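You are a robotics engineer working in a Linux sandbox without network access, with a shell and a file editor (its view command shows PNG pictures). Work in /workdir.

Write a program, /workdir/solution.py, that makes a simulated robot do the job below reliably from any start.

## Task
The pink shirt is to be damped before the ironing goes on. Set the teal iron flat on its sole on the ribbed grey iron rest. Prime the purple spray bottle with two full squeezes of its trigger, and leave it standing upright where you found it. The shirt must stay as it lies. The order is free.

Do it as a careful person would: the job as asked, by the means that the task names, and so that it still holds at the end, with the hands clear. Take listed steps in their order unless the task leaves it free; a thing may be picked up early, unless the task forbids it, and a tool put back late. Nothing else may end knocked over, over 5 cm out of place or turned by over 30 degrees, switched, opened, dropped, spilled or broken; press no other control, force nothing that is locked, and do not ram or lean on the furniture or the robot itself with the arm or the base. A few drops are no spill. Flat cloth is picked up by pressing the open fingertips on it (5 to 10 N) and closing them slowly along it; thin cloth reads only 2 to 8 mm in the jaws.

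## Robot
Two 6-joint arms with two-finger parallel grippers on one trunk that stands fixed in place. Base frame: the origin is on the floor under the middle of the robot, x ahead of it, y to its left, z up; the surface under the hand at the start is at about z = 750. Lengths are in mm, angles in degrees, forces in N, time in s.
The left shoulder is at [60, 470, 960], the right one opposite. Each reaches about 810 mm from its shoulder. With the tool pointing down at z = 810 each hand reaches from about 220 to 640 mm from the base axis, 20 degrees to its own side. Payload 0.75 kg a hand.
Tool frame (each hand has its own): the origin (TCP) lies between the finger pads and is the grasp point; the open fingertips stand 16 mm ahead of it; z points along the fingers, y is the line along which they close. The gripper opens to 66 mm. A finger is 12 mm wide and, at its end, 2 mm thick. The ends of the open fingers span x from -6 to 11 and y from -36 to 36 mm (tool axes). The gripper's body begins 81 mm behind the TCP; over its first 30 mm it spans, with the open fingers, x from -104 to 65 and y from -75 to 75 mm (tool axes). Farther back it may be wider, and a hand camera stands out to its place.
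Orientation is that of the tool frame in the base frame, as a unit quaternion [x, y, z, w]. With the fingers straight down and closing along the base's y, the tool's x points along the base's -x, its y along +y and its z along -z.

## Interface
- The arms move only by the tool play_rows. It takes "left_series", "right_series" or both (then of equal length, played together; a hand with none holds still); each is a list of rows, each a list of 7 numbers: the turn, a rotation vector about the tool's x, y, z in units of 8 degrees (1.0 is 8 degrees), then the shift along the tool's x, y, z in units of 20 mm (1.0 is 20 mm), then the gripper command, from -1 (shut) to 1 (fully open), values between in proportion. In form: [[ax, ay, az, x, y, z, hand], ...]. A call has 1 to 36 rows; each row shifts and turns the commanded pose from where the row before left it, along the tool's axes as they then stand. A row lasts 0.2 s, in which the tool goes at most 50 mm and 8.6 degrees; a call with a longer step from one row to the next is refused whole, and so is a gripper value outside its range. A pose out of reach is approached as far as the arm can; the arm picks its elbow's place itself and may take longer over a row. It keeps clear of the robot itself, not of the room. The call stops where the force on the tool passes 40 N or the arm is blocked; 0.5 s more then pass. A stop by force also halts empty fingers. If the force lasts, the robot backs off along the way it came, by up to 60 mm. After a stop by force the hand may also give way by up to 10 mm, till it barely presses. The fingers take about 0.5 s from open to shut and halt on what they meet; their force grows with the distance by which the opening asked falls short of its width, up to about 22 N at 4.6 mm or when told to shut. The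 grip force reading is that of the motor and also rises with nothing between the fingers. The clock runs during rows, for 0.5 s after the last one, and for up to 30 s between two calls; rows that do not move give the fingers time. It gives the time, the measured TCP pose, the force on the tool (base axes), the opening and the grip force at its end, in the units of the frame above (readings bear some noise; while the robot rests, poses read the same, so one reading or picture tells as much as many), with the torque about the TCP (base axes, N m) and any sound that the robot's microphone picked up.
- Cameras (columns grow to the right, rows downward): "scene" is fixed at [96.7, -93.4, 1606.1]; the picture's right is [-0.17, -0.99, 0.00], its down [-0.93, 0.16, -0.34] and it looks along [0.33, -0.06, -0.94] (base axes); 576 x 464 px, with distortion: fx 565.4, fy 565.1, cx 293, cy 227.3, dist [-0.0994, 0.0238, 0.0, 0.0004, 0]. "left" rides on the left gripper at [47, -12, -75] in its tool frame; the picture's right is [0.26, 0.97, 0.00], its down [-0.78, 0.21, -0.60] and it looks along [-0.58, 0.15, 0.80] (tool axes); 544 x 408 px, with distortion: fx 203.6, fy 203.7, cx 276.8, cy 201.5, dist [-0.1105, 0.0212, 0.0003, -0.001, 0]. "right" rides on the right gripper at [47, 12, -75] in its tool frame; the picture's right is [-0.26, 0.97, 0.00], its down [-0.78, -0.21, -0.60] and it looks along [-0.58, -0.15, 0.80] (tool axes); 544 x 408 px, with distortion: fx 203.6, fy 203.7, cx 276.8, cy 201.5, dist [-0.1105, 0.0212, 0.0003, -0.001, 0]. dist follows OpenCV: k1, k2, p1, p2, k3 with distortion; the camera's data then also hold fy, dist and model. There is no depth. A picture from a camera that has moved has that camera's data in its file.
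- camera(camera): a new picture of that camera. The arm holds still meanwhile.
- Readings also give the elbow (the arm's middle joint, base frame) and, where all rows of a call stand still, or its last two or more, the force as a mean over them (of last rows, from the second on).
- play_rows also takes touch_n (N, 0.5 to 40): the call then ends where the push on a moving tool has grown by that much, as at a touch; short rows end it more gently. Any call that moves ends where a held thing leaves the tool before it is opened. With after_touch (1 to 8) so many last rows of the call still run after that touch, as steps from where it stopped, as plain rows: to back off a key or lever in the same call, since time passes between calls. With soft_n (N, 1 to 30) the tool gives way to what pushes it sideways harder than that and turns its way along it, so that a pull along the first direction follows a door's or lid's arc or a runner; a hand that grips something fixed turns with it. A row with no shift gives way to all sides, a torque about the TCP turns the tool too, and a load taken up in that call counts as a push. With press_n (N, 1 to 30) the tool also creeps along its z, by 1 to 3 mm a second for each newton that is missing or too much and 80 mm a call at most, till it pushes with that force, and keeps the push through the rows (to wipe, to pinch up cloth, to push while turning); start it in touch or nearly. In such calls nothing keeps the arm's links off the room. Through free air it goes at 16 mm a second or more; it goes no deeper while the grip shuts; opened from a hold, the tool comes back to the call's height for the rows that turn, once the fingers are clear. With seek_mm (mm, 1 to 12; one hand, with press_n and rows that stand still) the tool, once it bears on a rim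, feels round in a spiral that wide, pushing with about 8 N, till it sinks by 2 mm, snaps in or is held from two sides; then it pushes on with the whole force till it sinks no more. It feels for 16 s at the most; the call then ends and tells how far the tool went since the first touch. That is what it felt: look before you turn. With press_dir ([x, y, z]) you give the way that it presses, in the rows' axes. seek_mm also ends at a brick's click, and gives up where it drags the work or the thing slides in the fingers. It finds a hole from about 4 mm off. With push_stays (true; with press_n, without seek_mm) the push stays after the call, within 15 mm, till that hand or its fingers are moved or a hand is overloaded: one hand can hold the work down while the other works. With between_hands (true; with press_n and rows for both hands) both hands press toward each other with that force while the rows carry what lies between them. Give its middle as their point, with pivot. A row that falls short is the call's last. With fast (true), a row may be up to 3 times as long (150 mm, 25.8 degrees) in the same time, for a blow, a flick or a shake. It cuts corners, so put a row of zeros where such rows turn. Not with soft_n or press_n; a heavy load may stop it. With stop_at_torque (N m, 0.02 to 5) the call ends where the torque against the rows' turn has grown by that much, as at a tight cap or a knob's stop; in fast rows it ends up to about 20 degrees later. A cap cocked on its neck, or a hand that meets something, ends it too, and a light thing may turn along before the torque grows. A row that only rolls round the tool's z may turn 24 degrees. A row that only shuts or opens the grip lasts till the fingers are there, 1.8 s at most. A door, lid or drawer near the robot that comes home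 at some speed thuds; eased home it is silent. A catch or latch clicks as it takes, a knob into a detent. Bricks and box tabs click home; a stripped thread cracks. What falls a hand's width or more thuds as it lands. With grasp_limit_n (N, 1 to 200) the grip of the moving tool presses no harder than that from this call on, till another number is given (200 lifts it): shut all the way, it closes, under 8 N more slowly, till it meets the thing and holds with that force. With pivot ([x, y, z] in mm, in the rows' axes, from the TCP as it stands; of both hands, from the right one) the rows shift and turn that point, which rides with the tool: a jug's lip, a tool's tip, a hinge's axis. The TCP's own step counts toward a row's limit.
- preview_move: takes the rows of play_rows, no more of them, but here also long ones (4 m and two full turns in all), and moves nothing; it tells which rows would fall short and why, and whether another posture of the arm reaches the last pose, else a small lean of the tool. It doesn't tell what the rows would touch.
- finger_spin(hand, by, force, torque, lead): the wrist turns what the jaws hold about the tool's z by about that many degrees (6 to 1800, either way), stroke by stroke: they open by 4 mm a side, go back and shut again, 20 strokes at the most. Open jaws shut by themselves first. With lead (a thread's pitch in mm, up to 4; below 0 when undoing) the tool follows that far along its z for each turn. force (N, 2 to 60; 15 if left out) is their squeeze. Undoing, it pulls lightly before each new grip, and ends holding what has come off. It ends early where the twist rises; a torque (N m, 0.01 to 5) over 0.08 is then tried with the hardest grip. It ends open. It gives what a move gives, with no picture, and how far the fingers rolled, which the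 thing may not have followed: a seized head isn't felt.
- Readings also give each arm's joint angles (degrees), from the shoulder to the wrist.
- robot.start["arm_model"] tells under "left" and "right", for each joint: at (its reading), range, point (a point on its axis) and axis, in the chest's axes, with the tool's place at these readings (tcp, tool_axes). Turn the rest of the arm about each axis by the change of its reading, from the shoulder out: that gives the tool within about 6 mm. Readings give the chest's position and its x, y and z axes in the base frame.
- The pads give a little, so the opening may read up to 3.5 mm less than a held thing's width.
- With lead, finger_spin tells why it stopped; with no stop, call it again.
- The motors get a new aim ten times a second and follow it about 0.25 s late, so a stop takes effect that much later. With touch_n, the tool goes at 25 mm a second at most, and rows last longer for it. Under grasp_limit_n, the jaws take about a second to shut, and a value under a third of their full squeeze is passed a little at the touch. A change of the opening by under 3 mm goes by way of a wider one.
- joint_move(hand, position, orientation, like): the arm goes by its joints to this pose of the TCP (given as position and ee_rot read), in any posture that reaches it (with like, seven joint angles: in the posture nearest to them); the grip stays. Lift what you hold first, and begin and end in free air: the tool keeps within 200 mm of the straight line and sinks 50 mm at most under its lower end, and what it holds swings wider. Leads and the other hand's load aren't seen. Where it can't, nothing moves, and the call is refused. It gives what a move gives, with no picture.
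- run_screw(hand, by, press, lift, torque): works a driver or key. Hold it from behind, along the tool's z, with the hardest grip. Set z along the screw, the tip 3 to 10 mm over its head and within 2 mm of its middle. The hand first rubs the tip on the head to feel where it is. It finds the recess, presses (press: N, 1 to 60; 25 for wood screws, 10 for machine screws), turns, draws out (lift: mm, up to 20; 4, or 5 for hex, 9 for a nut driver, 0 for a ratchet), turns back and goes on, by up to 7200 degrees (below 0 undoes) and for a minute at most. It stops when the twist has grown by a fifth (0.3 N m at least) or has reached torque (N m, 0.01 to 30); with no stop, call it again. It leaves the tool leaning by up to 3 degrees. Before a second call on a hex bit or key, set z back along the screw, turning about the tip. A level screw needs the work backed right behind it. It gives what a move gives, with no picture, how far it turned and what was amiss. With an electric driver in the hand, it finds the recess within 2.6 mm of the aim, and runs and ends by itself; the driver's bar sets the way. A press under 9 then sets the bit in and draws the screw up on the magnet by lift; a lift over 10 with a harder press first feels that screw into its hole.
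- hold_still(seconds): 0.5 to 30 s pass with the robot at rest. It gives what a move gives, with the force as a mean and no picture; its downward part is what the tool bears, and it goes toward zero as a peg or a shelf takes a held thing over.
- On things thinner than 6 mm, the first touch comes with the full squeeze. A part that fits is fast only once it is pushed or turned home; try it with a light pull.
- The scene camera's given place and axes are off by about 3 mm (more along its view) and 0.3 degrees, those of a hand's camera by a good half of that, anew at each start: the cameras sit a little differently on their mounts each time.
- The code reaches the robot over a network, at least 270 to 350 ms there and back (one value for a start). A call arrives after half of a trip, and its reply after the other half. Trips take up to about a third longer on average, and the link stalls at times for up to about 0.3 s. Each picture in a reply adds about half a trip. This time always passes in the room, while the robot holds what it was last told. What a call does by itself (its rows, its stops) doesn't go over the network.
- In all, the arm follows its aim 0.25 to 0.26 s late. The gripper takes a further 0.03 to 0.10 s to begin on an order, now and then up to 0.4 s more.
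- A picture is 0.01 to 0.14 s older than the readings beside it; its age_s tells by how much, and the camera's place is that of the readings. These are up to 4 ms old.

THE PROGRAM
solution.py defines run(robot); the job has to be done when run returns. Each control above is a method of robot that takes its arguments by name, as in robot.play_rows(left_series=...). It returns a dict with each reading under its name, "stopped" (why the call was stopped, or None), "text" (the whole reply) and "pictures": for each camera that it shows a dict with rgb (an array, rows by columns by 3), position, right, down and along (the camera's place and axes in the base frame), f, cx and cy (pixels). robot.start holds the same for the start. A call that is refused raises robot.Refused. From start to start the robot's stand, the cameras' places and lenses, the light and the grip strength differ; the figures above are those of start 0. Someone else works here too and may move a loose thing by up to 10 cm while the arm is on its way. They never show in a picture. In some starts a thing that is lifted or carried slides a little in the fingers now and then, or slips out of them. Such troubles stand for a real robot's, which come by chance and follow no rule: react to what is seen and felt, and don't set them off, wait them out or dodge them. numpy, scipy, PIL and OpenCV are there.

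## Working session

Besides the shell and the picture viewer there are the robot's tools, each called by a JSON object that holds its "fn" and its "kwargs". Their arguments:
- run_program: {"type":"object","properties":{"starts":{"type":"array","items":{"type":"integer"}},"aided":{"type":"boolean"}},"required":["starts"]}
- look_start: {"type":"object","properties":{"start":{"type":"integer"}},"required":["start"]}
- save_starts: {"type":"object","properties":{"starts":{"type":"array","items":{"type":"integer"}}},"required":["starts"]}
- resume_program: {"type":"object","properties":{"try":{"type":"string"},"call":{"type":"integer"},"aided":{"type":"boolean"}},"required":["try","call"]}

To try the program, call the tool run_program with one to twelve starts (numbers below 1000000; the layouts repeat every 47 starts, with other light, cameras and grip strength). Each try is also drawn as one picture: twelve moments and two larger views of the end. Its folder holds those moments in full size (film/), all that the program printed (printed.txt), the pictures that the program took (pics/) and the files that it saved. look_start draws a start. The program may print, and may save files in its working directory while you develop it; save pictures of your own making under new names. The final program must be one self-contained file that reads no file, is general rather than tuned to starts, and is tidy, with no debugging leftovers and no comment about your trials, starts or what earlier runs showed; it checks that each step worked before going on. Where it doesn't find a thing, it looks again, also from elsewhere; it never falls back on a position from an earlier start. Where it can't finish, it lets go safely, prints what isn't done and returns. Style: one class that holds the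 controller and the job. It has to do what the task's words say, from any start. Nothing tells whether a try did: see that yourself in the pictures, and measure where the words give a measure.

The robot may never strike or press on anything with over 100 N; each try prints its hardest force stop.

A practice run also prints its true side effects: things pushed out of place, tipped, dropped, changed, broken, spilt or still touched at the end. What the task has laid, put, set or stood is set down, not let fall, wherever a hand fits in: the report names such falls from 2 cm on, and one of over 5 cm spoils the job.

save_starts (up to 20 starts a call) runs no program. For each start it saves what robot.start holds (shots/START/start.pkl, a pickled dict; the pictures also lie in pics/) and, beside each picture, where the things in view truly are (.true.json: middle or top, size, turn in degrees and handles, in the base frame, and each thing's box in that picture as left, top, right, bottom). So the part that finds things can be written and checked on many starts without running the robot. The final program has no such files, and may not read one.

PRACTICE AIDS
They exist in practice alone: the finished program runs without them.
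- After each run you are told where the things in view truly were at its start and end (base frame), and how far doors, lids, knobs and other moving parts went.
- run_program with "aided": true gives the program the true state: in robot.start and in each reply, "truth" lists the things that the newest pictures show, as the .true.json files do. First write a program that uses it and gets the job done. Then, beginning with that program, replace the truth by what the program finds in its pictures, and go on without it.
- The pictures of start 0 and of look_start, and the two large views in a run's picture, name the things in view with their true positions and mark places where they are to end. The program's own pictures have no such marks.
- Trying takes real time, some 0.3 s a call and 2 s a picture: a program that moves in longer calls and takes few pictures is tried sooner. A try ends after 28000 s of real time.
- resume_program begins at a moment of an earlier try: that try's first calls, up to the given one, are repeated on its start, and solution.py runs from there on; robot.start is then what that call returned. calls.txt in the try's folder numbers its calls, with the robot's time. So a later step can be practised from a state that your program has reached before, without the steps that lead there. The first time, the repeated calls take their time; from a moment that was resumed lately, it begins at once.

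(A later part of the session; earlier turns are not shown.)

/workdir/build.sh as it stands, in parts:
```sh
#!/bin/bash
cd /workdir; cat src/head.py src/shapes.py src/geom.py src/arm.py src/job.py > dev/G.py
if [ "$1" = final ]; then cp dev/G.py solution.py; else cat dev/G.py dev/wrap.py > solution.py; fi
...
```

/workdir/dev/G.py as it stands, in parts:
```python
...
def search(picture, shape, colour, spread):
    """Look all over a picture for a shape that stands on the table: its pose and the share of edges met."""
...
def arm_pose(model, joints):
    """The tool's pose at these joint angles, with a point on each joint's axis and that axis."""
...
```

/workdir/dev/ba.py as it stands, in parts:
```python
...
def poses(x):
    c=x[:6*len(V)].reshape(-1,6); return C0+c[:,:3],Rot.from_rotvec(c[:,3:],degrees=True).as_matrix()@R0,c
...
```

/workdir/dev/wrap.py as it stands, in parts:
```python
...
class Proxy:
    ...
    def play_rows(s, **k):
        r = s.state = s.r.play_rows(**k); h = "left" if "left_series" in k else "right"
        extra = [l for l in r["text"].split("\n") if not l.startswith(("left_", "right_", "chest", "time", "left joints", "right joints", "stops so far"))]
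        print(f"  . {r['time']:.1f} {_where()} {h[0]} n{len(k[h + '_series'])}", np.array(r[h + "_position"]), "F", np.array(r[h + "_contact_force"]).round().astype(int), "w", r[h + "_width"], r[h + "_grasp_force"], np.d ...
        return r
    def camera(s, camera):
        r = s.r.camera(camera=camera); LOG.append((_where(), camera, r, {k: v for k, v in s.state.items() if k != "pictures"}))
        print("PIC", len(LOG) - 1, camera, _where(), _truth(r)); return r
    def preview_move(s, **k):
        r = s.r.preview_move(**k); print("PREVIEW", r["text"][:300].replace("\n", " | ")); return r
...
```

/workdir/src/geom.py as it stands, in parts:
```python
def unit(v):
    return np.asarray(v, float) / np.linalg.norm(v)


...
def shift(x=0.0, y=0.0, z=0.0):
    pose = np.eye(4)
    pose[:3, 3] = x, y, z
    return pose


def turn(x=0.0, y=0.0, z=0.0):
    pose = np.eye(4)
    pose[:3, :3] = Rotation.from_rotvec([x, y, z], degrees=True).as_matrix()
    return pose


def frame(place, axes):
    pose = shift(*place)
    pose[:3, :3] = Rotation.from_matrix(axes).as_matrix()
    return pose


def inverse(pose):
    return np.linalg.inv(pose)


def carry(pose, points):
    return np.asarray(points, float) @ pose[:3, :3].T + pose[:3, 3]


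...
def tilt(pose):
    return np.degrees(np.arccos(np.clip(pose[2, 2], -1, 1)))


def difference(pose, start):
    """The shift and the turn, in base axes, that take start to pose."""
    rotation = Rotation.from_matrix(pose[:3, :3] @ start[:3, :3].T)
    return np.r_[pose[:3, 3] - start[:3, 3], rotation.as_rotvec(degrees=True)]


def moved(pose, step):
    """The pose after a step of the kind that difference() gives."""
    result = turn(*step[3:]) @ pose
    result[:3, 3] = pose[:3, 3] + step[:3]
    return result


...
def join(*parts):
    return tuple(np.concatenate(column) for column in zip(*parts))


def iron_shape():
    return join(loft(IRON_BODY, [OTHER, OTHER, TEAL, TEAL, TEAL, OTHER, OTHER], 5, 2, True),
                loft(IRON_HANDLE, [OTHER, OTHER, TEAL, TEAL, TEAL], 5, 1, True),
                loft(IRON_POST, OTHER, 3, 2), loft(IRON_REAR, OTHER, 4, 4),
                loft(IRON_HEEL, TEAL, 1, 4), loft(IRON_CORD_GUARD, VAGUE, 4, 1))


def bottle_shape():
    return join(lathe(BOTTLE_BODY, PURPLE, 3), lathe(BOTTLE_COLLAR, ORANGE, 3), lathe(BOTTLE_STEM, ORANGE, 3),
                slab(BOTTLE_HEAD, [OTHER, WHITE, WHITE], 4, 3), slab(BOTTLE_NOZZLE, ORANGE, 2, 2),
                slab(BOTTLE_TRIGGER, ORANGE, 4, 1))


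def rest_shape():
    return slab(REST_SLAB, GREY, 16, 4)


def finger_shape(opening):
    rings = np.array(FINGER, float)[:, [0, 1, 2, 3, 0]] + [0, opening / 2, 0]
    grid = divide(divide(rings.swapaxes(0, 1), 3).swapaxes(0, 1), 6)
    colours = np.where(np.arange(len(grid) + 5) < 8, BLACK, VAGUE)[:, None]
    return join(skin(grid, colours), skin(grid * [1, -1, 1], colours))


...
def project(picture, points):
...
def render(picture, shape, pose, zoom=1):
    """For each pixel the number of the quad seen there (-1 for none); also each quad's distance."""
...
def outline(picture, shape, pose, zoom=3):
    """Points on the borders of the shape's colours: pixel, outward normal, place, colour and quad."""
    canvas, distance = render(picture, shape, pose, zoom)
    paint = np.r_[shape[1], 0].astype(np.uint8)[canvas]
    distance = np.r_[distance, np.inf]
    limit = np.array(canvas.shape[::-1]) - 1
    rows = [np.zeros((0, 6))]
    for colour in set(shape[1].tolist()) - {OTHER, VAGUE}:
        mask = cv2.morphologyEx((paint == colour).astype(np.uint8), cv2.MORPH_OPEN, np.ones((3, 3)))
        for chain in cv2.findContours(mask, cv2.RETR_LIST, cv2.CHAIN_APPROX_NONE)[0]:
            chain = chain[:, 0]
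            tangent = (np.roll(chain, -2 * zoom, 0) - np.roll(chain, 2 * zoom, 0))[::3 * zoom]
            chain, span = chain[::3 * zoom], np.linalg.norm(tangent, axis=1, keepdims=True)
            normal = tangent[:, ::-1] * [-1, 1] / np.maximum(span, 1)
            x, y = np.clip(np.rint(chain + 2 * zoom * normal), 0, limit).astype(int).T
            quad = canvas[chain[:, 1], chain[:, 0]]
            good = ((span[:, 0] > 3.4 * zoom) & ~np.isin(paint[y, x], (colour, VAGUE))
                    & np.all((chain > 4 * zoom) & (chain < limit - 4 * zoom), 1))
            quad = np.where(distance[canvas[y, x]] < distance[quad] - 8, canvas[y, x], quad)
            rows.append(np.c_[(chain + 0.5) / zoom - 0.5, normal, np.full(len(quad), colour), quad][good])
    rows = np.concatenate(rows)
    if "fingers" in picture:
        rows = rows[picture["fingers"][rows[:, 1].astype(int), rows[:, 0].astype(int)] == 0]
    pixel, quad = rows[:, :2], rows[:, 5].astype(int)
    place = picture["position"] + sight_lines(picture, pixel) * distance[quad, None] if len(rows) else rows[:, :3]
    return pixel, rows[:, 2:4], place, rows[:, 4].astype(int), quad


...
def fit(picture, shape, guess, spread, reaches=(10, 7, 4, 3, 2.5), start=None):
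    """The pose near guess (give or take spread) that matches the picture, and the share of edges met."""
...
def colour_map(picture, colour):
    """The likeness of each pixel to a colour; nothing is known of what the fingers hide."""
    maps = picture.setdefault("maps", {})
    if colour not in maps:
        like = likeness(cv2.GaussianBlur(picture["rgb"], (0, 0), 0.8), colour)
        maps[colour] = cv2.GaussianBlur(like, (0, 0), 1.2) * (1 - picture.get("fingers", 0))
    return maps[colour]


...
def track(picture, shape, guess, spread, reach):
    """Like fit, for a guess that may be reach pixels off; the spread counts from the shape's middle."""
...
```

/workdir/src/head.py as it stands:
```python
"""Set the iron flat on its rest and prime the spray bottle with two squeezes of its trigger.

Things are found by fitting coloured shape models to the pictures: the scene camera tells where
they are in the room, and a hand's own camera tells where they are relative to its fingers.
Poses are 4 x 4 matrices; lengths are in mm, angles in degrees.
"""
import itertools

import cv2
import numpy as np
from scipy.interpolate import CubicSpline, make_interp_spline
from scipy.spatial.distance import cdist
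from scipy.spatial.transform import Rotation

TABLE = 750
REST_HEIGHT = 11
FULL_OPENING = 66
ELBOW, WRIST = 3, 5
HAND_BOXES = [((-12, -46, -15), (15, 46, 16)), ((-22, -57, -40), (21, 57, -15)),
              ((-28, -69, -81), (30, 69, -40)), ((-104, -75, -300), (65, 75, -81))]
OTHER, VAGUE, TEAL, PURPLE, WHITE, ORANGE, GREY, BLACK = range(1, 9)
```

```bash
cd /workdir && cat > dev/plot.py <<'E'
import numpy as np, cv2
COL=[(200,0,0),(0,140,0),(0,0,220),(0,150,200),(160,0,160),(100,100,100),(0,0,0)]
def panel(series,title='',w=300,h=230,line=True):
    im=np.full((h,w,3),255,np.uint8)
    X=np.concatenate([s[0] for s in series]); Y=np.concatenate([s[1] for s in series])
    x0,x1,y0,y1=X.min(),X.max()+1e-9,Y.min(),Y.max()+1e-9
    f=lambda x,y:(int(35+(x-x0)/(x1-x0)*(w-45)),int(h-18-(y-y0)/(y1-y0)*(h-38)))
    def ticks(a,b):
        s=10**np.floor(np.log10((b-a)/3)); s*=1 if (b-a)/s<8 else 2 if (b-a)/s<15 else 5
        return np.arange(np.ceil(a/s)*s,b,s)
    for t in ticks(x0,x1): cv2.line(im,f(t,y0),f(t,y1),(225,)*3); cv2.putText(im,'%g'%round(t,3),(f(t,y0)[0]-8,h-4),0,0.33,(0,0,0))
    for t in ticks(y0,y1): cv2.line(im,f(x0,t),f(x1,t),(225,)*3); cv2.putText(im,'%g'%round(t,3),(1,f(x0,t)[1]+3),0,0.33,(0,0,0))
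    for (x,y),c in zip(series,COL*3):
        P=[f(a,b) for a,b in zip(x,y)]
        for p in P: cv2.circle(im,p,2,c,-1)
        if line: cv2.polylines(im,[np.array(P)],False,c,1,cv2.LINE_AA)
    cv2.putText(im,title,(40,13),0,0.42,(0,0,0)); return im
def save(rows,name='view/id.png'): cv2.imwrite(name,np.vstack([np.hstack(r) for r in rows]))
E
cat > dev/id1.py <<'E'
import sys; sys.path.insert(0,'dev')
from G import *
import pickle
from plot import *
A=[];B=[]
for r,run in enumerate(['011_start0','011_start1','011_start4']):
    models,chest,D=pickle.load(open(f'runs/{run}/id.pkl','rb'))
    a=[[] for _ in range(6)]; b=[[] for _ in range(6)]
    for c,(hand,k) in enumerate([('right',0),('right',1),('left',0)]):
        d=[x for x in D if x[0]==hand and x[1]==k]
        qa=np.array([x[2] for x in d]); q=np.array([x[4][hand+'_joint angles'] for x in d])
        tau=[]
        for x,qq in zip(d,q):
            pose,pts,axes=arm_pose(models[hand],qq)
            F=np.array(x[4][hand+'_contact_force']); M=np.array(x[4][hand+'_moment'])
            tau.append(np.cross(axes,pose[:3,3]-pts)@F/1000+axes@M)
        tau=np.array(tau)
        for i,j in enumerate([0,1,3,4,5,6]):
            e=qa[:,j]-q[:,j]
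            a[i].append((qa[:,j]-qa[0,j],e)); b[i].append((e,tau[:,j]))
            p=np.polyfit(e,tau[:,j],1)
            print(run,hand,k,j,'q',q[0,j],'slope Nm/deg %.3f off %.2f'%tuple(p),'lag range %.2f %.2f'%(e.min(),e.max()))
    A.append([panel(s,f'{run} j{j} lag vs aim') for s,j in zip(a,[0,1,3,4,5,6])]); B.append([panel(s,'tau vs lag',line=False) for s in b])
save(A+B)
E
python dev/id1.py
```

```text
011_start0 right 0 0 q 39.8 slope Nm/deg -1.898 off 0.05 lag range -0.27 0.27
011_start0 right 0 1 q 42.4 slope Nm/deg 1.179 off 2.56 lag range -3.09 0.21
011_start0 right 0 3 q 37.8 slope Nm/deg -4.477 off 3.73 lag range -0.36 1.94
011_start0 right 0 4 q -1.8 slope Nm/deg -0.429 off 0.05 lag range -0.49 0.51
011_start0 right 0 5 q 68.7 slope Nm/deg 3.048 off 1.77 lag range -1.41 0.19
011_start0 right 0 6 q 44.2 slope Nm/deg -0.138 off 0.03 lag range -0.38 0.62
011_start0 right 1 0 q 34.8 slope Nm/deg -1.121 off 0.12 lag range -0.26 0.36
011_start0 right 1 1 q 7.4 slope Nm/deg 1.060 off 0.99 lag range -1.65 0.85
011_start0 right 1 3 q 93.8 slope Nm/deg -6.549 off -0.58 lag range -1.15 0.75
011_start0 right 1 4 q 0.0 slope Nm/deg -0.771 off 0.03 lag range -0.41 0.49
011_start0 right 1 5 q 79.5 slope Nm/deg 4.737 off -0.16 lag range -0.72 0.68
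011_start0 right 1 6 q 34.9 slope Nm/deg -0.127 off -0.01 lag range -0.46 0.34
011_start0 left 0 0 q 65.2 slope Nm/deg -10.605 off -1.92 lag range -0.51 0.31
011_start0 left 0 1 q 13.0 slope Nm/deg -2.755 off 0.41 lag range -1.53 1.17
011_start0 left 0 3 q 108.4 slope Nm/deg -2.515 off 0.26 lag range -1.25 0.75
011_start0 left 0 4 q -106.5 slope Nm/deg 2.384 off 0.72 lag range -0.71 0.49
011_start0 left 0 5 q 64.8 slope Nm/deg 5.664 off 0.86 lag range -0.68 0.32
011_start0 left 0 6 q 125.5 slope Nm/deg -0.090 off 0.01 lag range -0.52 0.68
011_start1 right 0 0 q 40.0 slope Nm/deg -2.683 off 0.13 lag range -0.28 0.26
011_start1 right 0 1 q 41.9 slope Nm/deg 0.635 off 2.43 lag range -3.09 0.71
011_start1 right 0 3 q 38.4 slope Nm/deg -1.992 off 3.17 lag range -0.31 2.39
011_start1 right 0 4 q -1.9 slope Nm/deg -0.661 off -0.04 lag range -0.64 0.36
011_start1 right 0 5 q 68.1 slope Nm/deg 2.059 off 2.28 lag range -1.79 0.21
011_start1 right 0 6 q 44.8 slope Nm/deg -0.066 off 0.02 lag range -0.27 0.43
011_start1 right 1 0 q 34.5 slope Nm/deg -0.746 off 0.02 lag range -0.35 0.35
011_start1 right 1 1 q 7.4 slope Nm/deg 0.554 off 0.67 lag range -1.54 1.16
011_start1 right 1 3 q 93.5 slope Nm/deg -9.159 off -1.08 lag range -1.13 0.57
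011_start1 right 1 4 q 0.2 slope Nm/deg -0.851 off -0.01 lag range -0.44 0.46
011_start1 right 1 5 q 79.9 slope Nm/deg 7.217 off -0.62 lag range -0.53 0.77
011_start1 right 1 6 q 34.4 slope Nm/deg -0.150 off 0.02 lag range -0.43 0.67
011_start1 left 0 0 q 65.0 slope Nm/deg -10.188 off 0.01 lag range -0.54 0.46
011_start1 left 0 1 q 13.3 slope Nm/deg -2.376 off 0.59 lag range -1.53 1.17
011_start1 left 0 3 q 108.0 slope Nm/deg -3.155 off 0.14 lag range -1.11 0.69
011_start1 left 0 4 q -106.5 slope Nm/deg 3.219 off 0.57 lag range -0.67 0.53
011_start1 left 0 5 q 64.6 slope Nm/deg 5.149 off -0.84 lag range -0.37 0.63
011_start1 left 0 6 q 125.1 slope Nm/deg -0.173 off 0.00 lag range -0.48 0.72
011_start4 right 0 0 q 39.8 slope Nm/deg -1.692 off 0.16 lag range -0.20 0.32
011_start4 right 0 1 q 42.0 slope Nm/deg 1.084 off 2.41 lag range -2.75 0.25
011_start4 right 0 3 q 38.4 slope Nm/deg -7.767 off 6.13 lag range 0.03 1.33
011_start4 right 0 4 q -1.6 slope Nm/deg -0.438 off -0.08 lag range -0.69 0.21
011_start4 right 0 5 q 68.2 slope Nm/deg 7.314 off 4.29 lag range -1.04 -0.04
011_start4 right 0 6 q 44.5 slope Nm/deg -0.119 off 0.03 lag range -0.27 0.63
011_start4 right 1 0 q 34.5 slope Nm/deg -1.447 off 0.11 lag range -0.23 0.31
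011_start4 right 1 1 q 7.6 slope Nm/deg 0.548 off 0.62 lag range -1.37 0.93
011_start4 right 1 3 q 93.3 slope Nm/deg -9.111 off -1.37 lag range -0.81 0.49
011_start4 right 1 4 q 0.4 slope Nm/deg -0.947 off -0.15 lag range -0.56 0.34
011_start4 right 1 5 q 79.9 slope Nm/deg 6.081 off -1.40 lag range -0.33 0.67
011_start4 right 1 6 q 34.4 slope Nm/deg -0.146 off 0.01 lag range -0.37 0.43
011_start4 left 0 0 q 65.4 slope Nm/deg -13.131 off -1.90 lag range -0.43 0.11
011_start4 left 0 1 q 13.2 slope Nm/deg -2.648 off 0.78 lag range -1.15 1.15
011_start4 left 0 3 q 107.7 slope Nm/deg -2.971 off -0.14 lag range -0.82 0.58
011_start4 left 0 4 q -106.1 slope Nm/deg 1.918 off 0.52 lag range -0.77 0.43
011_start4 left 0 5 q 64.7 slope Nm/deg 5.555 off 0.53 lag range -0.64 0.36
011_start4 left 0 6 q 124.7 slope Nm/deg -0.292 off 0.06 lag range -0.30 0.60
```

View /workdir/view/id.png

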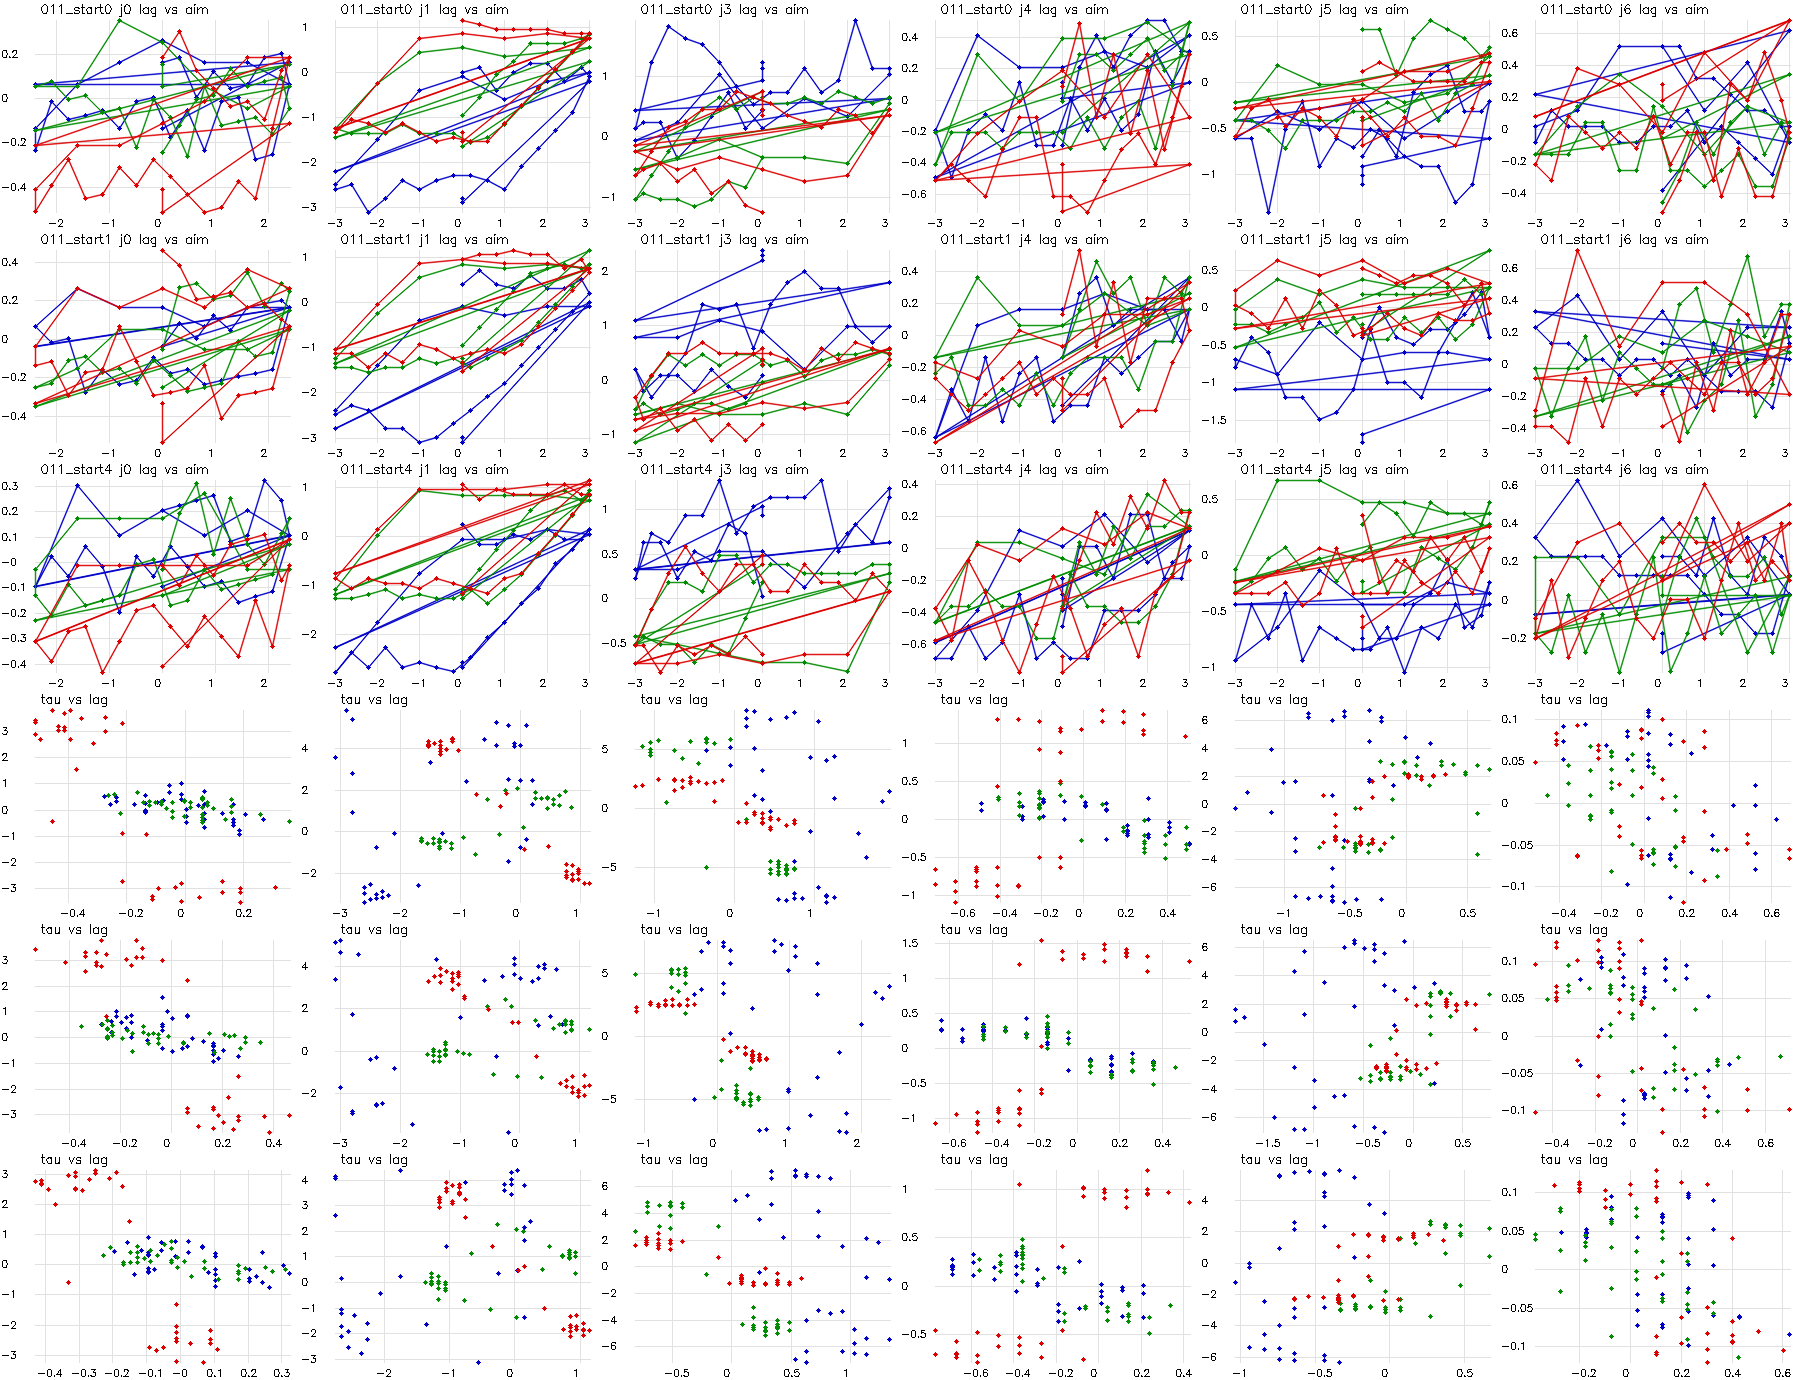

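```bash
cd /workdir && cat > dev/id2.py <<'E'
import sys; sys.path.insert(0,'dev')
from G import *
import pickle,re,glob
np.set_printoptions(precision=2, suppress=True, linewidth=200)
for run in ['011_start0','011_start1','011_start4']:
    models,chest,D=pickle.load(open(f'runs/{run}/id.pkl','rb'))
    for hand,k in [('right',0),('right',1),('left',0)]:
        d=[x for x in D if x[0]==hand and x[1]==k]
        F=np.array([x[4][hand+'_contact_force'] for x in d]); q=np.array([x[4][hand+'_joint angles'] for x in d])
        print(run,hand,k,'elbow',q[:,3].mean().round(),'Fmax',np.linalg.norm(F,axis=1).max().round(1))
        if run=='011_start0' and k==0 and hand=='right':
            for x,f,qq in zip(d,F,q): print(f,x[4][hand+'_moment'],x[2]-qq, np.array(x[4][hand+'_position'])-x[3][:3,3])
import collections
B=collections.defaultdict(list)
for l in open('runs/010_start1/printed.txt'):
    m=re.search(r'F \[(.*?)\] w \S+ \S+ \[(.*?)\]',l)
    if m: B[int(float(m[2].split()[2])//5*5)].append(np.linalg.norm(np.array(m[1].split(),float)))
for k in sorted(B): print(k,len(B[k]),max(B[k]).round())
E
python dev/id2.py
```

```text
011_start0 right 0 elbow 37.0 Fmax 38.9
[-24.5 -21.1 -10. ] [0.27, -0.16, 0.05] [ 0.17  0.01  0.    0.44 -0.29 -0.81  0.52] [-0.7 -1.6  0.8]
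[-25.  -22.5 -11.4] [0.15, -0.24, -0.01] [ 0.19  0.11  0.    0.14  0.21 -0.51  0.52] [ 0.37 -2.51  0.79]
[-24.3 -21.4 -11.2] [0.05, -0.25, -0.02] [ 0.01 -0.39  0.    0.74  0.41 -0.81  0.32] [ 0.58 -1.39 -0.32]
[-6.  -5.3  0.6] [-0.15, -0.07, -0.03] [ 0.13  0.01  0.    0.34  0.21 -0.11  0.32] [ 1.34 -1.14  2.05]
[-14.3 -12.1  -3.9] [0.09, -0.26, 0.04] [ 0.05  0.21  0.   -0.06  0.41  0.09  0.22] [ 1.04 -1.66  2.02]
[-15.8 -15.4  -5.5] [-0.07, -0.11, 0.06] [ 0.07  0.21  0.   -0.36  0.51  0.19  0.12] [ 1.29 -1.96  0.18]
[-24.8 -23.7 -10.6] [0.08, -0.26, 0.01] [ 0.19 -0.19  0.    0.24  0.51 -0.31  0.12] [ 1.68 -2.62 -0.97]
[-5.4 -5.2  0.6] [-0.35, 0.16, -0.01] [ 0.21  0.11  0.    0.24  0.31 -0.31  0.02] [ 2.12 -2.95  1.47]
[-22.  -20.8  -8.6] [0.07, -0.24, -0.04] [ 0.07 -0.09  0.    0.14  0.31 -0.21  0.02] [ 1.2  -1.66 -0.12]
[-14.5 -12.8  -4.9] [0.09, 0.14, -0.02] [-0.25 -0.89  0.    1.24  0.11 -1.11 -0.28] [-1.46  1.56 -3.45]
[-3.  -1.6  0.4] [-0.1, 0.3, -0.01] [-0.27 -1.29  0.    1.84  0.31 -1.31 -0.18] [-0.47  2.01 -4.  ]
[14.  11.9  5.6] [-0.16, 0.29, -0.06] [ 0.01 -1.69  0.    1.64 -0.09 -0.91 -0.08] [  1.16   1.88 -10.45]
[10.   9.5  1. ] [0.07, 0.11, 0.01] [-0.01 -2.09  0.    1.54 -0.19 -0.91  0.02] [  1.13   2.69 -14.91]
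[27.3 24.5  7.5] [-0.12, 0.33, -0.03] [-0.23 -2.59  0.    1.24  0.01 -0.81 -0.08] [  0.35   3.03 -21.48]
[28.  25.   7.3] [-0.06, 0.27, -0.03] [-0.05 -2.39  0.    0.84 -0.19 -0.61  0.12] [  0.62   2.   -23.06]
[29.1 24.7  7.5] [-0.07, 0.39, -0.03] [-0.17 -2.29  0.    0.54  0.01 -0.51  0.02] [  0.43   2.09 -22.95]
[27.6 22.7  7. ] [-0.13, 0.26, -0.07] [ 0.01 -2.29  0.    0.74 -0.29 -0.71  0.02] [  0.78   1.61 -21.95]
[19.6 17.   3. ] [-0.06, 0.15, -0.04] [-0.01 -2.39  0.    0.74 -0.29 -0.61 -0.08] [  0.49   2.36 -22.85]
[27.8 23.2  7.5] [-0.13, 0.33, -0.05] [-0.13 -2.59  0.    1.14  0.11 -0.91 -0.08] [  0.94   2.84 -23.07]
[28.4 24.   7.8] [-0.08, 0.33, 0.0] [-0.05 -2.39  0.    0.74 -0.19 -0.21  0.02] [  1.74   2.94 -23.49]
[12.3 10.2 -0.1] [0.06, 0.19, -0.03] [-0.07 -2.79  0.    0.94 -0.09 -0.51  0.02] [  1.48   3.36 -25.51]
[ 3.4  3.1 -5.3] [0.13, -0.02, 0.01] [-0.09 -3.09  0.    1.94 -0.19 -1.41  0.02] [  1.88   3.41 -23.55]
[29.1 23.7  8.7] [-0.11, 0.32, -0.04] [-0.01 -2.49  0.    1.14 -0.49 -0.61  0.12] [  1.82   3.38 -22.19]
[29.1 22.2  7.8] [-0.08, 0.34, -0.04] [-0.23 -2.59  0.    1.14 -0.19 -0.61 -0.08] [  1.11   4.47 -22.44]
[25.7 19.5  7.2] [-0.05, 0.31, -0.06] [-0.13 -2.49  0.    1.04 -0.19 -0.61  0.02] [  1.31   3.97 -22.24]
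[-5.9 -4.8 -6.1] [0.05, -0.21, 0.04] [ 0.07 -1.49  0.    0.34  0.41 -0.31  0.12] [  2.37  -0.47 -14.48]
[-25.5 -20.7 -10.2] [0.1, -0.33, 0.01] [ 0.17 -0.39  0.    0.64  0.21 -0.51  0.52] [ 1.44 -1.26 -1.37]
[-24.5 -20.6 -10. ] [0.08, -0.32, 0.02] [ 0.27 -0.09  0.    0.14  0.21 -0.21  0.52] [ 2.3 -3.  -0.6]
[-23.6 -19.5  -9.7] [0.05, -0.25, 0.01] [ 0.17 -0.59  0.    1.04  0.31 -0.61  0.12] [ 2.65 -1.57  0.02]
[-17.1 -16.   -5.8] [0.07, -0.12, -0.01] [ 0.17 -0.19  0.    0.24  0.21 -0.31  0.42] [ 1.69 -2.26 -1.72]
[-17.8 -15.9  -5.2] [-0.16, -0.05, 0.03] [ 0.07  0.01  0.   -0.06  0.41 -0.01 -0.08] [ 1.3  -1.66 -0.72]
[29.2 22.8  8.5] [-0.08, 0.3, -0.02] [ 0.07 -2.19  0.    0.64 -0.49 -0.41  0.22] [  1.51   2.97 -21.24]
[-2.  -3.   2.4] [-0.24, 0.11, -0.03] [ 0.17 -0.19  0.    0.44  0.11 -0.61  0.62] [ 1.2  -2.56 -0.12]
[-4.1 -3.6 -9.7] [0.27, -0.11, 0.0] [-0.13 -2.89  0.    0.94  0.01 -0.91 -0.38] [  0.2   2.2 -27.7]
[-4.4 -3.6 -9.1] [0.25, -0.21, -0.06] [-0.13 -2.79  0.    1.14  0.11 -1.01 -0.38] [  0.8   2.  -25.6]
[ 4.1  3.3 -4.2] [0.14, -0.01, 0.0] [-0.13 -2.79  0.    1.24  0.11 -1.11 -0.38] [  0.9   2.  -25.1]
011_start0 right 1 elbow 93.0 Fmax 19.1
011_start0 left 0 elbow 107.0 Fmax 19.0
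011_start1 right 0 elbow 37.0 Fmax 39.4
011_start1 right 1 elbow 93.0 Fmax 19.1
011_start1 left 0 elbow 107.0 Fmax 18.1
011_start4 right 0 elbow 37.0 Fmax 36.0
011_start4 right 1 elbow 93.0 Fmax 18.3
011_start4 left 0 elbow 107.0 Fmax 15.7
40 17 36.0
45 26 36.0
50 11 33.0
55 7 27.0
60 6 28.0
65 1 26.0
85 13 20.0
90 1 17.0
95 1 17.0
100 3 19.0
105 7 15.0
```

```bash
cd /workdir && cp -r src src_v1 && python - <<'E'
import re
g=open('src/geom.py').read()
g=g.replace('''    pose[:3, :3] = Rotation.from_rotvec([x, y, z], degrees=True).as_matrix()
''','''    pose[:3, :3] = cv2.Rodrigues(np.radians(np.array([x, y, z], float)))[0]
''')
g=g.replace('"fingers"','"hidden"').replace("nothing is known of what the fingers hide","nothing is known of what the robot hides")
open('src/geom.py','w').write(g)
E
cat > src/arm.py <<'E'


def between(start, end, millimetres, degrees):
    """Poses along the straight way from start to end, no farther apart than this."""
    step = difference(end, start)
    count = int(max(np.linalg.norm(step[:3]) / millimetres, np.linalg.norm(step[3:]) / degrees)) + 1
    return [moved(start, step * (i + 1) / count) for i in range(count)]


def through(poses, millimetres, degrees):
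    return [pose for start, end in zip(poses, poses[1:]) for pose in between(start, end, millimetres, degrees)]


def arm_pose(model, joints):
    """The tool's pose at these joint angles, with a point on each joint's axis and that axis."""
    pose, points, axes = np.eye(4), [], []
    for point, axis, angle in zip(np.array(model["point"]), np.array(model["axis"]), joints - model["at"]):
        points.append(carry(pose, point))
        axes.append(pose[:3, :3] @ axis)
        pose = pose @ shift(*point) @ turn(*axis * angle) @ shift(*-point)
    return pose @ frame(model["tcp"], np.transpose(model["tool_axes"])), np.array(points), np.array(axes)


def solve_joints(model, target, joints):
    """Joint angles near these that bring the tool to the target, and by how much it is missed."""
    for _ in range(20):
        pose, points, axes = arm_pose(model, joints)
        error = difference(target, pose) * [1, 1, 1, 3, 3, 3]
        if np.linalg.norm(error) < 0.05:
            break
        slopes = np.c_[np.radians(np.cross(axes, pose[:3, 3] - points)), 3 * axes]
        step = slopes @ np.linalg.solve(slopes.T @ slopes + 0.02 * np.eye(6), error)
        joints = joints + step * min(1, 20 / np.abs(step).max())
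    return joints, np.linalg.norm(error)


def hand_clearance(tool, points, opening=FULL_OPENING):
    """The least distance from these points to the gripper."""
    points = carry(inverse(tool), points)
    points[:, 1] = np.abs(points[:, 1])
    spread = np.array([0, opening / 2, 0])
    boxes = [(low + spread, high + spread) for low, high in FINGER_BOXES] + BODY_BOXES
    return min(np.linalg.norm(points - np.clip(points, low, high), axis=1).min() for low, high in boxes)


def surface(shape, pose):
    return carry(pose, shape[0][::5].mean(1))
E
python - <<'E'
h=open('/workdir/src/head.py').read()
a=h.index('HAND_BOXES'); b=h.index('OTHER, VAGUE')
h=h[:a]+'''FRICTION = np.array([0.15, 1.15, 0, 0.5, 0.2, 0.3, 0.2])  # by this much each joint trails its aim
MOST_SAG = np.array([1, 5, 0, 3, 3, 4, 2])
FINGER_BOXES = [((-10, 0, -5), (14, 10, 16)), ((-16, 2, -22), (17, 16, -5)), ((-22, 3, -42), (21, 25, -22)),
                ((-28, 6, -81), (30, 36, -42))]
BODY_BOXES = [((-28, -69, -81), (30, 69, -62)), ((-104, -75, -200), (65, 75, -81)), ((30, -30, -110), (75, 30, -70))]
'''+h[b:]
open('/workdir/src/head.py','w').write(h)
E
cat > src/job.py <<'E'


class Job:
    """Drives the robot through the job. A step that goes wrong raises RuntimeError and is begun anew."""

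    DOWN = turn(y=180)
    SIDE = {"left": 1, "right": -1}
    TRIES = 4
    HANDLE_OPENING = 56

    def __init__(self, robot):
        self.robot = robot
        self.state = robot.start
        self.chest = frame(self.state["chest position"], np.transpose(self.state["chest axes"]))
        self.models = robot.start["arm_model"]
        self.aim = {hand: self.pose(hand) for hand in self.SIDE}
        self.sag = {hand: np.zeros(7) for hand in self.SIDE}
        self.opening = dict.fromkeys(self.SIDE, FULL_OPENING)
        self.shapes = {"iron": iron_shape(), "bottle": bottle_shape(), "rest": rest_shape()}
        self.places = {}
        self.jaws = {}
        self.squeezes = 0

    # Moving

    def pose(self, hand):
        return frame(self.state[hand + "_position"], Rotation.from_quat(self.state[hand + "_ee_rot"]).as_matrix())

    def width(self, hand):
        return self.state[hand + "_width"]

    def trace(self, hand, poses):
        """The joint angles at each of these poses in turn, and by how much each pose is missed."""
        joints = np.array(self.state[hand + "_joint angles"], float)
        for pose in poses:
            joints, miss = solve_joints(self.models[hand], inverse(self.chest) @ pose, joints)
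            yield joints, miss

    def rows(self, hand, poses, opening):
        steps = [difference(inverse(start) @ end, np.eye(4)) for start, end in zip([self.aim[hand]] + poses, poses)]
        return [[*(step[3:] / 8).tolist(), *(step[:3] / 20).tolist(), 2 * opening / FULL_OPENING - 1] for step in steps]

    def play(self, hand, rows, aim, **options):
        self.state = self.robot.play_rows(**{hand + "_series": rows}, **options)
        self.aim[hand] = aim
        if self.state["stopped"] or "out of reach" in self.state["text"]:
            self.aim[hand] = self.pose(hand)
            raise RuntimeError(self.state["stopped"] or "a pose was out of reach")

    def go(self, hand, *targets, pace=30):
        """Move through the targets by pace mm a row, each joint's aim leading it by its sag and friction.

        The aims end in the middle of the friction, so that nothing creeps; what is missed is taken for sag.
        """
        path = [self.pose(hand)] + through([self.pose(hand), *targets], pace, min(7, pace / 2))
        joints = np.array([angles for angles, _ in self.trace(hand, path)])
        steps = np.diff(joints, axis=0)
        pushes = FRICTION * np.sign(steps) * (np.abs(steps) * len(steps) > 0.1)
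        aims = [joints[0] + pushes[0], *(joints[1:] + pushes), joints[-1] + pushes[-1], joints[-1]]
        aims = [self.chest @ arm_pose(self.models[hand], angles + self.sag[hand])[0] for angles in aims]
        aims = through([self.aim[hand]] + aims, 45, 8)
        for first in range(0, len(aims), 36):
            part = aims[first:first + 36]
            self.play(hand, self.rows(hand, part, self.opening[hand]), part[-1])
        reached, _ = next(self.trace(hand, [self.pose(hand)]))
        self.sag[hand] = np.clip(self.sag[hand] + 0.8 * (joints[-1] - reached), -MOST_SAG, MOST_SAG)

    def settle(self, hand, target, tolerance, pace=8, tries=5):
        """Bring the measured pose to the target; tells whether it got there."""
        for attempt in range(tries + 1):
            if np.abs(difference(target, self.pose(hand))).max() < tolerance:
                return True
            if attempt < tries:
                self.go(hand, target, pace=pace)
        return False

    def grip(self, hand, *openings, **options):
        self.opening[hand] = openings[-1]
        rows = [self.rows(hand, [self.aim[hand]], opening)[0] for opening in openings]
        self.play(hand, rows, self.aim[hand], **options)

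    def parking(self, hand, x=300, y=490):
        return shift(x, y * self.SIDE[hand], TABLE + 340) @ self.DOWN

    def park(self, hand, *place):
        self.settle(hand, self.parking(hand, *place), 20, pace=35, tries=1)

    def can_follow(self, hand, route, bend):
        """Whether the arm can follow the route clear of its limits and of the robot, its elbow bent this much."""
        low, high = np.transpose(self.models[hand]["range"])
        for joints, miss in self.trace(hand, through([self.pose(hand)] + route, 120, 25)):
            inside = np.all((low == high) | (joints > low + 8) & (joints < high - 8))
            if miss > 1 or not inside or joints[ELBOW] < bend or abs(joints[WRIST]) < 12:
                return False
        return "short" not in self.robot.preview_move(**{hand + "_series": self.rows(hand, route, FULL_OPENING)})["text"]

    # Seeing

    def look(self, camera):
        """A new picture, with a mask of what the robot itself hides in it."""
        picture = dict(self.robot.camera(camera=camera)["pictures"][camera])
        hidden = np.zeros(picture["rgb"].shape[:2], np.uint8)
        if camera in self.SIDE:
            hidden[render(picture, finger_shape(self.width(camera)), self.pose(camera))[0] >= 0] = 1
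        else:
            for hand in self.SIDE:
                for points in self.arm_parts(hand):
                    cv2.fillConvexPoly(hidden, cv2.convexHull(project(picture, points).astype(np.int32)), 1)
        return dict(picture, hidden=cv2.dilate(hidden, np.ones((13, 13))))

    def arm_parts(self, hand):
        """The corners of boxes that hold the fingers, the gripper's body and the arm's links."""
        def corners(low, high):
            return np.array(list(itertools.product(*zip(low, high))), float)

        tool = self.pose(hand)
        for box, side in itertools.product(FINGER_BOXES, (1, -1)):
            yield carry(tool, (corners(*box) + [0, self.width(hand) / 2, 0]) * [1, side, 1])
        for box in BODY_BOXES:
            yield carry(tool, corners(*box))
        joints = carry(self.chest, arm_pose(self.models[hand], np.array(self.state[hand + "_joint angles"]))[1])
        for ends in zip(joints, joints[1:]):
            yield np.concatenate([end + corners([-35] * 3, [35] * 3) for end in ends])

    def overviews(self):
        for place in ((300, 490), (230, 600)):
            for hand in self.SIDE:
                self.park(hand, *place)
            yield self.look("scene")
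        for y, hand in itertools.product((280, 130), self.SIDE):
            self.park(hand, 300, y)
            picture = self.look(hand)
            self.park(hand)
            yield picture

    def survey(self):
        """Find the iron, the bottle and the rest, looking from one place after another."""
        wanted = {"iron": (TEAL, (20, 20, 6, 5, 5, 10)), "bottle": (PURPLE, (20, 20, 0.1, 0.1, 0.1, 10)),
                  "rest": (GREY, (20, 20, 0.1, 0.1, 0.1, 10))}
        self.places = {}
        for picture in self.overviews():
            for name in wanted.keys() - self.places.keys():
                pose, share = search(picture, self.shapes[name], *wanted[name])
                if share > (0.25 if name == "rest" else 0.45):
                    self.places[name] = pose
            if len(self.places) == len(wanted):
                return
        raise RuntimeError("could not find the " + " and the ".join(wanted.keys() - self.places.keys()))

    def spot(self, picture, name, guess, reach=40, spread=(15, 15, 15, 3, 3, 4)):
        """Where a thing is according to a hand's picture, in the terms of that hand's readings."""
        pose, share = track(picture, self.shapes[name], guess, spread, reach)
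        if share < 0.5:
            raise RuntimeError(f"the {name} is not where it was expected")
        return pose

    # The iron

    def iron_is_set(self):
        iron = inverse(self.places["rest"]) @ self.places["iron"]
        x, y, _ = carry(iron, (5, 0, 0))
        return abs(x) < 20 and abs(y) < 14 and abs(iron[1, 0]) < 0.14 and tilt(iron) < 3.5

    def iron_ways(self, bottle):
        """Low ways for the iron onto the middle of the rest that keep it off the bottle, shortest turn first."""
        iron, rest = self.places["iron"], self.places["rest"]
        goals = [rest @ turn(z=yaw) @ shift(-5, 0, REST_HEIGHT) for yaw in (0, 180)]
        goals.sort(key=lambda goal: abs(difference(goal, iron)[5]) - 40 * unit(bottle.mean(0) - goal[:3, 3]) @ goal[:3, 0])
        for goal in goals:
            away = 8 * unit((iron[:3, 3] - bottle.mean(0))[:2])
            lifted = shift(*away, max(goal[2, 3] + 18 - iron[2, 3], 15)) @ iron
            way = [lifted] + between(lifted, shift(z=18) @ goal, 40, 16)
            gaps = [cdist(surface(self.shapes["iron"], pose), bottle).min() for pose in way]
            if min(gaps) > min(gaps[0] - 2, 20):
                yield way

    def plan_iron(self):
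        """A hand, its grasp on the handle and the iron's way to the rest."""
        iron = self.places["iron"]
        bottle = surface(self.shapes["bottle"], self.places["bottle"])
        body = surface(self.shapes["iron"], np.eye(4))
        body = np.r_[body[body[:, 2] < 60], HEAT_DIAL]
        grasps = [shift(-18, 0, 102) @ turn(x=roll) @ turn(y=pitch) @ turn(z=flip + 180) @ self.DOWN
                  for roll, pitch, flip in itertools.product(range(-40, 41, 5), range(-45, 46, 5), (0, 180))]
        grasps = [grasp for grasp in grasps if hand_clearance(grasp, body, self.HANDLE_OPENING) > 9]
        grasps.sort(key=lambda grasp: grasp[2, 2] - 0.02 * grasp[0, 0])
        hands = sorted(self.SIDE, key=lambda hand: -self.SIDE[hand] * self.places["rest"][1, 3])
        ways = list(self.iron_ways(bottle))
        for (bend, margin), way, hand in itertools.product(((60, 22), (53, 15), (45, 10)), ways, hands):
            for grasp in grasps:
                tools = [pose @ grasp for pose in [iron] + way]
                route = [tools[0] @ shift(z=-100), *tools, tools[-1] @ shift(z=-80)]
                if (all(hand_clearance(tool, bottle, self.HANDLE_OPENING) > margin
                        for tool in tools + through([self.pose(hand)] + route, 60, 30))
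                        and self.can_follow(hand, route, bend)):
                    return hand, grasp, way
        raise RuntimeError("found no way to carry the iron to its rest")

    def take_iron(self, hand, grasp):
        iron = self.places["iron"]
        self.opening[hand] = self.HANDLE_OPENING
        self.go(hand, iron @ grasp @ shift(z=-100))
        for gap in (45, 0, 0):
            iron = self.spot(self.look(hand), "iron", iron)
            if np.linalg.norm(difference(iron, self.places["iron"])[:2]) > 25:
                raise RuntimeError("the iron has been moved")
            self.settle(hand, iron @ grasp @ shift(z=-gap), 2.5, pace=12)
        self.grip(hand, 44, 36, 0, 0, grasp_limit_n=200)
        if not self.holds_iron(hand):
            raise RuntimeError("the fingers missed the iron's handle")

    def holds_iron(self, hand):
        return self.opening[hand] == 0 and 20 < self.width(hand) < 42

    def carry_iron(self, hand, grasp, way):
        """Take the iron along its way, low over the table, and line it up with the rest."""
        iron = self.places["iron"]
        offset = shift(*difference(self.pose(hand), iron @ grasp)[:3])
        held = inverse(offset @ iron) @ self.pose(hand)
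        self.look("scene")
        for pose in way:
            self.settle(hand, offset @ pose @ held, 5, pace=10)
            if not self.holds_iron(hand):
                raise RuntimeError("the iron slipped out of the fingers")
        for _ in range(3):
            guess = inverse(offset) @ self.pose(hand) @ inverse(held)
            seen, share = track(self.look("scene"), self.shapes["iron"], guess, (12, 12, 3, 4, 4, 4), 14)
            error = difference(way[-1], seen) * [1, 1, 0, 1, 1, 1]
            if share < 0.4 or np.abs(error[:2]).max() > 35 or np.abs(error * [1, 1, 0, 2, 2, 2]).max() < 4:
                break
            self.settle(hand, moved(seen, error) @ inverse(seen) @ self.pose(hand), 2, tries=3)
        self.look(hand)

    def set_down(self, hand, unloaded_sag):
        """Lower what the hand holds until it is borne from below, hand its weight over and let go."""
        above, stalls = self.pose(hand), 0
        for _ in range(16):
            height = self.pose(hand)[2, 3]
            self.go(hand, shift(z=height - 7 - above[2, 3]) @ above, pace=3)
            stalls = stalls + 1 if height - self.pose(hand)[2, 3] < 3 else 0
            if stalls == 2:
                break
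        self.sag[hand] = unloaded_sag
        self.go(hand, shift(z=-2) @ self.pose(hand), pace=3)
        self.grip(hand, 27, 32, 40, self.HANDLE_OPENING)

    def move_iron(self):
        hand, grasp, way = self.plan_iron()
        try:
            self.take_iron(hand, grasp)
            unloaded_sag = self.sag[hand]
            try:
                self.carry_iron(hand, grasp, way)
            finally:
                if self.holds_iron(hand):
                    self.set_down(hand, unloaded_sag)
        finally:
            if self.opening[hand] < self.HANDLE_OPENING:
                self.grip(hand, self.HANDLE_OPENING)
            self.withdraw(hand)

    def withdraw(self, hand):
        back = self.pose(hand) @ shift(z=-80)
        self.go(hand, back, pace=10)
        self.opening[hand] = FULL_OPENING
        self.go(hand, shift(z=50) @ moved(back, 0.15 * difference(self.parking(hand), back)), self.parking(hand))

    # The bottle

    @staticmethod
    def straddle(side, pitch, gap, height, lead=15):
        """The tool in the bottle's axes: one finger behind the neck, the other before the trigger."""
        return (shift(lead, 0, height) @ turn(z=side * (P["yaw"] - 90)) @ turn(y=90 + pitch)) @ shift(z=-gap)

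    def plan_bottle(self):
        bottle = self.places["bottle"]
        iron = surface(self.shapes["iron"], self.places["iron"])
        hands = sorted(self.SIDE, key=lambda hand: -self.SIDE[hand] * (bottle[1, 3] - self.places["iron"][1, 3]))
        for bend, pitch, hand, side in itertools.product((55, 42), (0, 8, 16, 24, 32), hands, (1, -1)):
            route = [bottle @ self.straddle(side, pitch, gap, height) for gap, height in ((130, 230), (110, 150), (-15, 150))]
            if all(hand_clearance(tool, iron) > 12 for tool in through(route, 40, 20)) and self.can_follow(hand, route, bend):
                return hand, side, pitch
        raise RuntimeError("found no way to reach the trigger")

    def prime_bottle(self):
        hand, side, pitch = self.plan_bottle()
        bottle = self.places["bottle"]
        offsets = []

        def target(gap, height, lead=15):
            jaws = self.jaws[hand] = np.median(offsets, 0) if offsets else np.zeros(3)
            return bottle @ self.straddle(side, pitch, gap, height, lead) @ shift(*-jaws)

        self.go(hand, target(130, 230), target(110, 150))
        try:
            for gap, tolerance in ((65, 3), (35, 1.5), (35, 1.2), (P["gap"], 1.5), (P["gap"], 1.2)):
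                picture = self.look(hand)
                if gap > 20:
                    fingers, share = fit(dict(picture, hidden=0 * picture["hidden"]), finger_shape(self.width(hand)),
                                         self.pose(hand), (1.5, 1.5, 2, 0.1, 0.1, 0.1))
                    if share > 0.4:
                        offsets.append(carry(inverse(self.pose(hand)), fingers[:3, 3]))
                bottle = self.spot(picture, "bottle", bottle)
                self.settle(hand, target(gap, 149, 14.5), tolerance, pace=6)
            self.settle(hand, target(P["gap"], P["height"], P["lead"]), 1.2, pace=3)
            while self.squeezes < 2:
                track(self.look(hand), self.shapes["bottle"], bottle, (5, 5, 3, 2, 2, 6), 20)
                self.grip(hand, *P["close"], grasp_limit_n=P["force"])
                shut = self.width(hand)
                self.grip(hand, *P["open"])
                if not 40 < shut < 53:
                    raise RuntimeError("the trigger did not go home")
                self.squeezes += 1
        finally:
            seen, share = track(self.look(hand), self.shapes["bottle"], bottle, (5, 5, 3, 2, 2, 6), 20)
            self.settle(hand, target(P["gap"], 147, 15), 2, pace=3)
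            seen, share = track(self.look(hand), self.shapes["bottle"], bottle, (5, 5, 3, 2, 2, 6), 20)
            self.settle(hand, target(35, 147, 15), 3, pace=4)
            self.withdraw(hand)

    def work(self):
        for attempt in range(P["tries"]):
            try:
                self.survey()
                if not self.iron_is_set() and attempt < self.TRIES:
                    self.move_iron()
                elif self.squeezes < 2:
                    self.prime_bottle()
                else:
                    break
            except (RuntimeError, self.robot.Refused) as trouble:
                print("Setback:", trouble)
        print("done", self.squeezes)


P = dict(yaw=2, gap=0, height=161, lead=13.5, close=(0,), open=(66,), force=12, tries=3)


def run(robot):
    Job(robot).work()
E
grep -o '"heat dial".\{0,400\}' -m1 start0/pics/000_scene*.json | head -3; ls shots/0/pics; python - <<'E'
import json,glob
for f in glob.glob('/workdir/shots/0/pics/*scene*true*'):
    for t in json.load(open(f)): print(t)
E
```

```text
000_left.json
000_left.png
000_left.true.json
000_right.json
000_right.png
000_right.true.json
000_scene.json
000_scene.png
000_scene.true.json
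time_s
things
```

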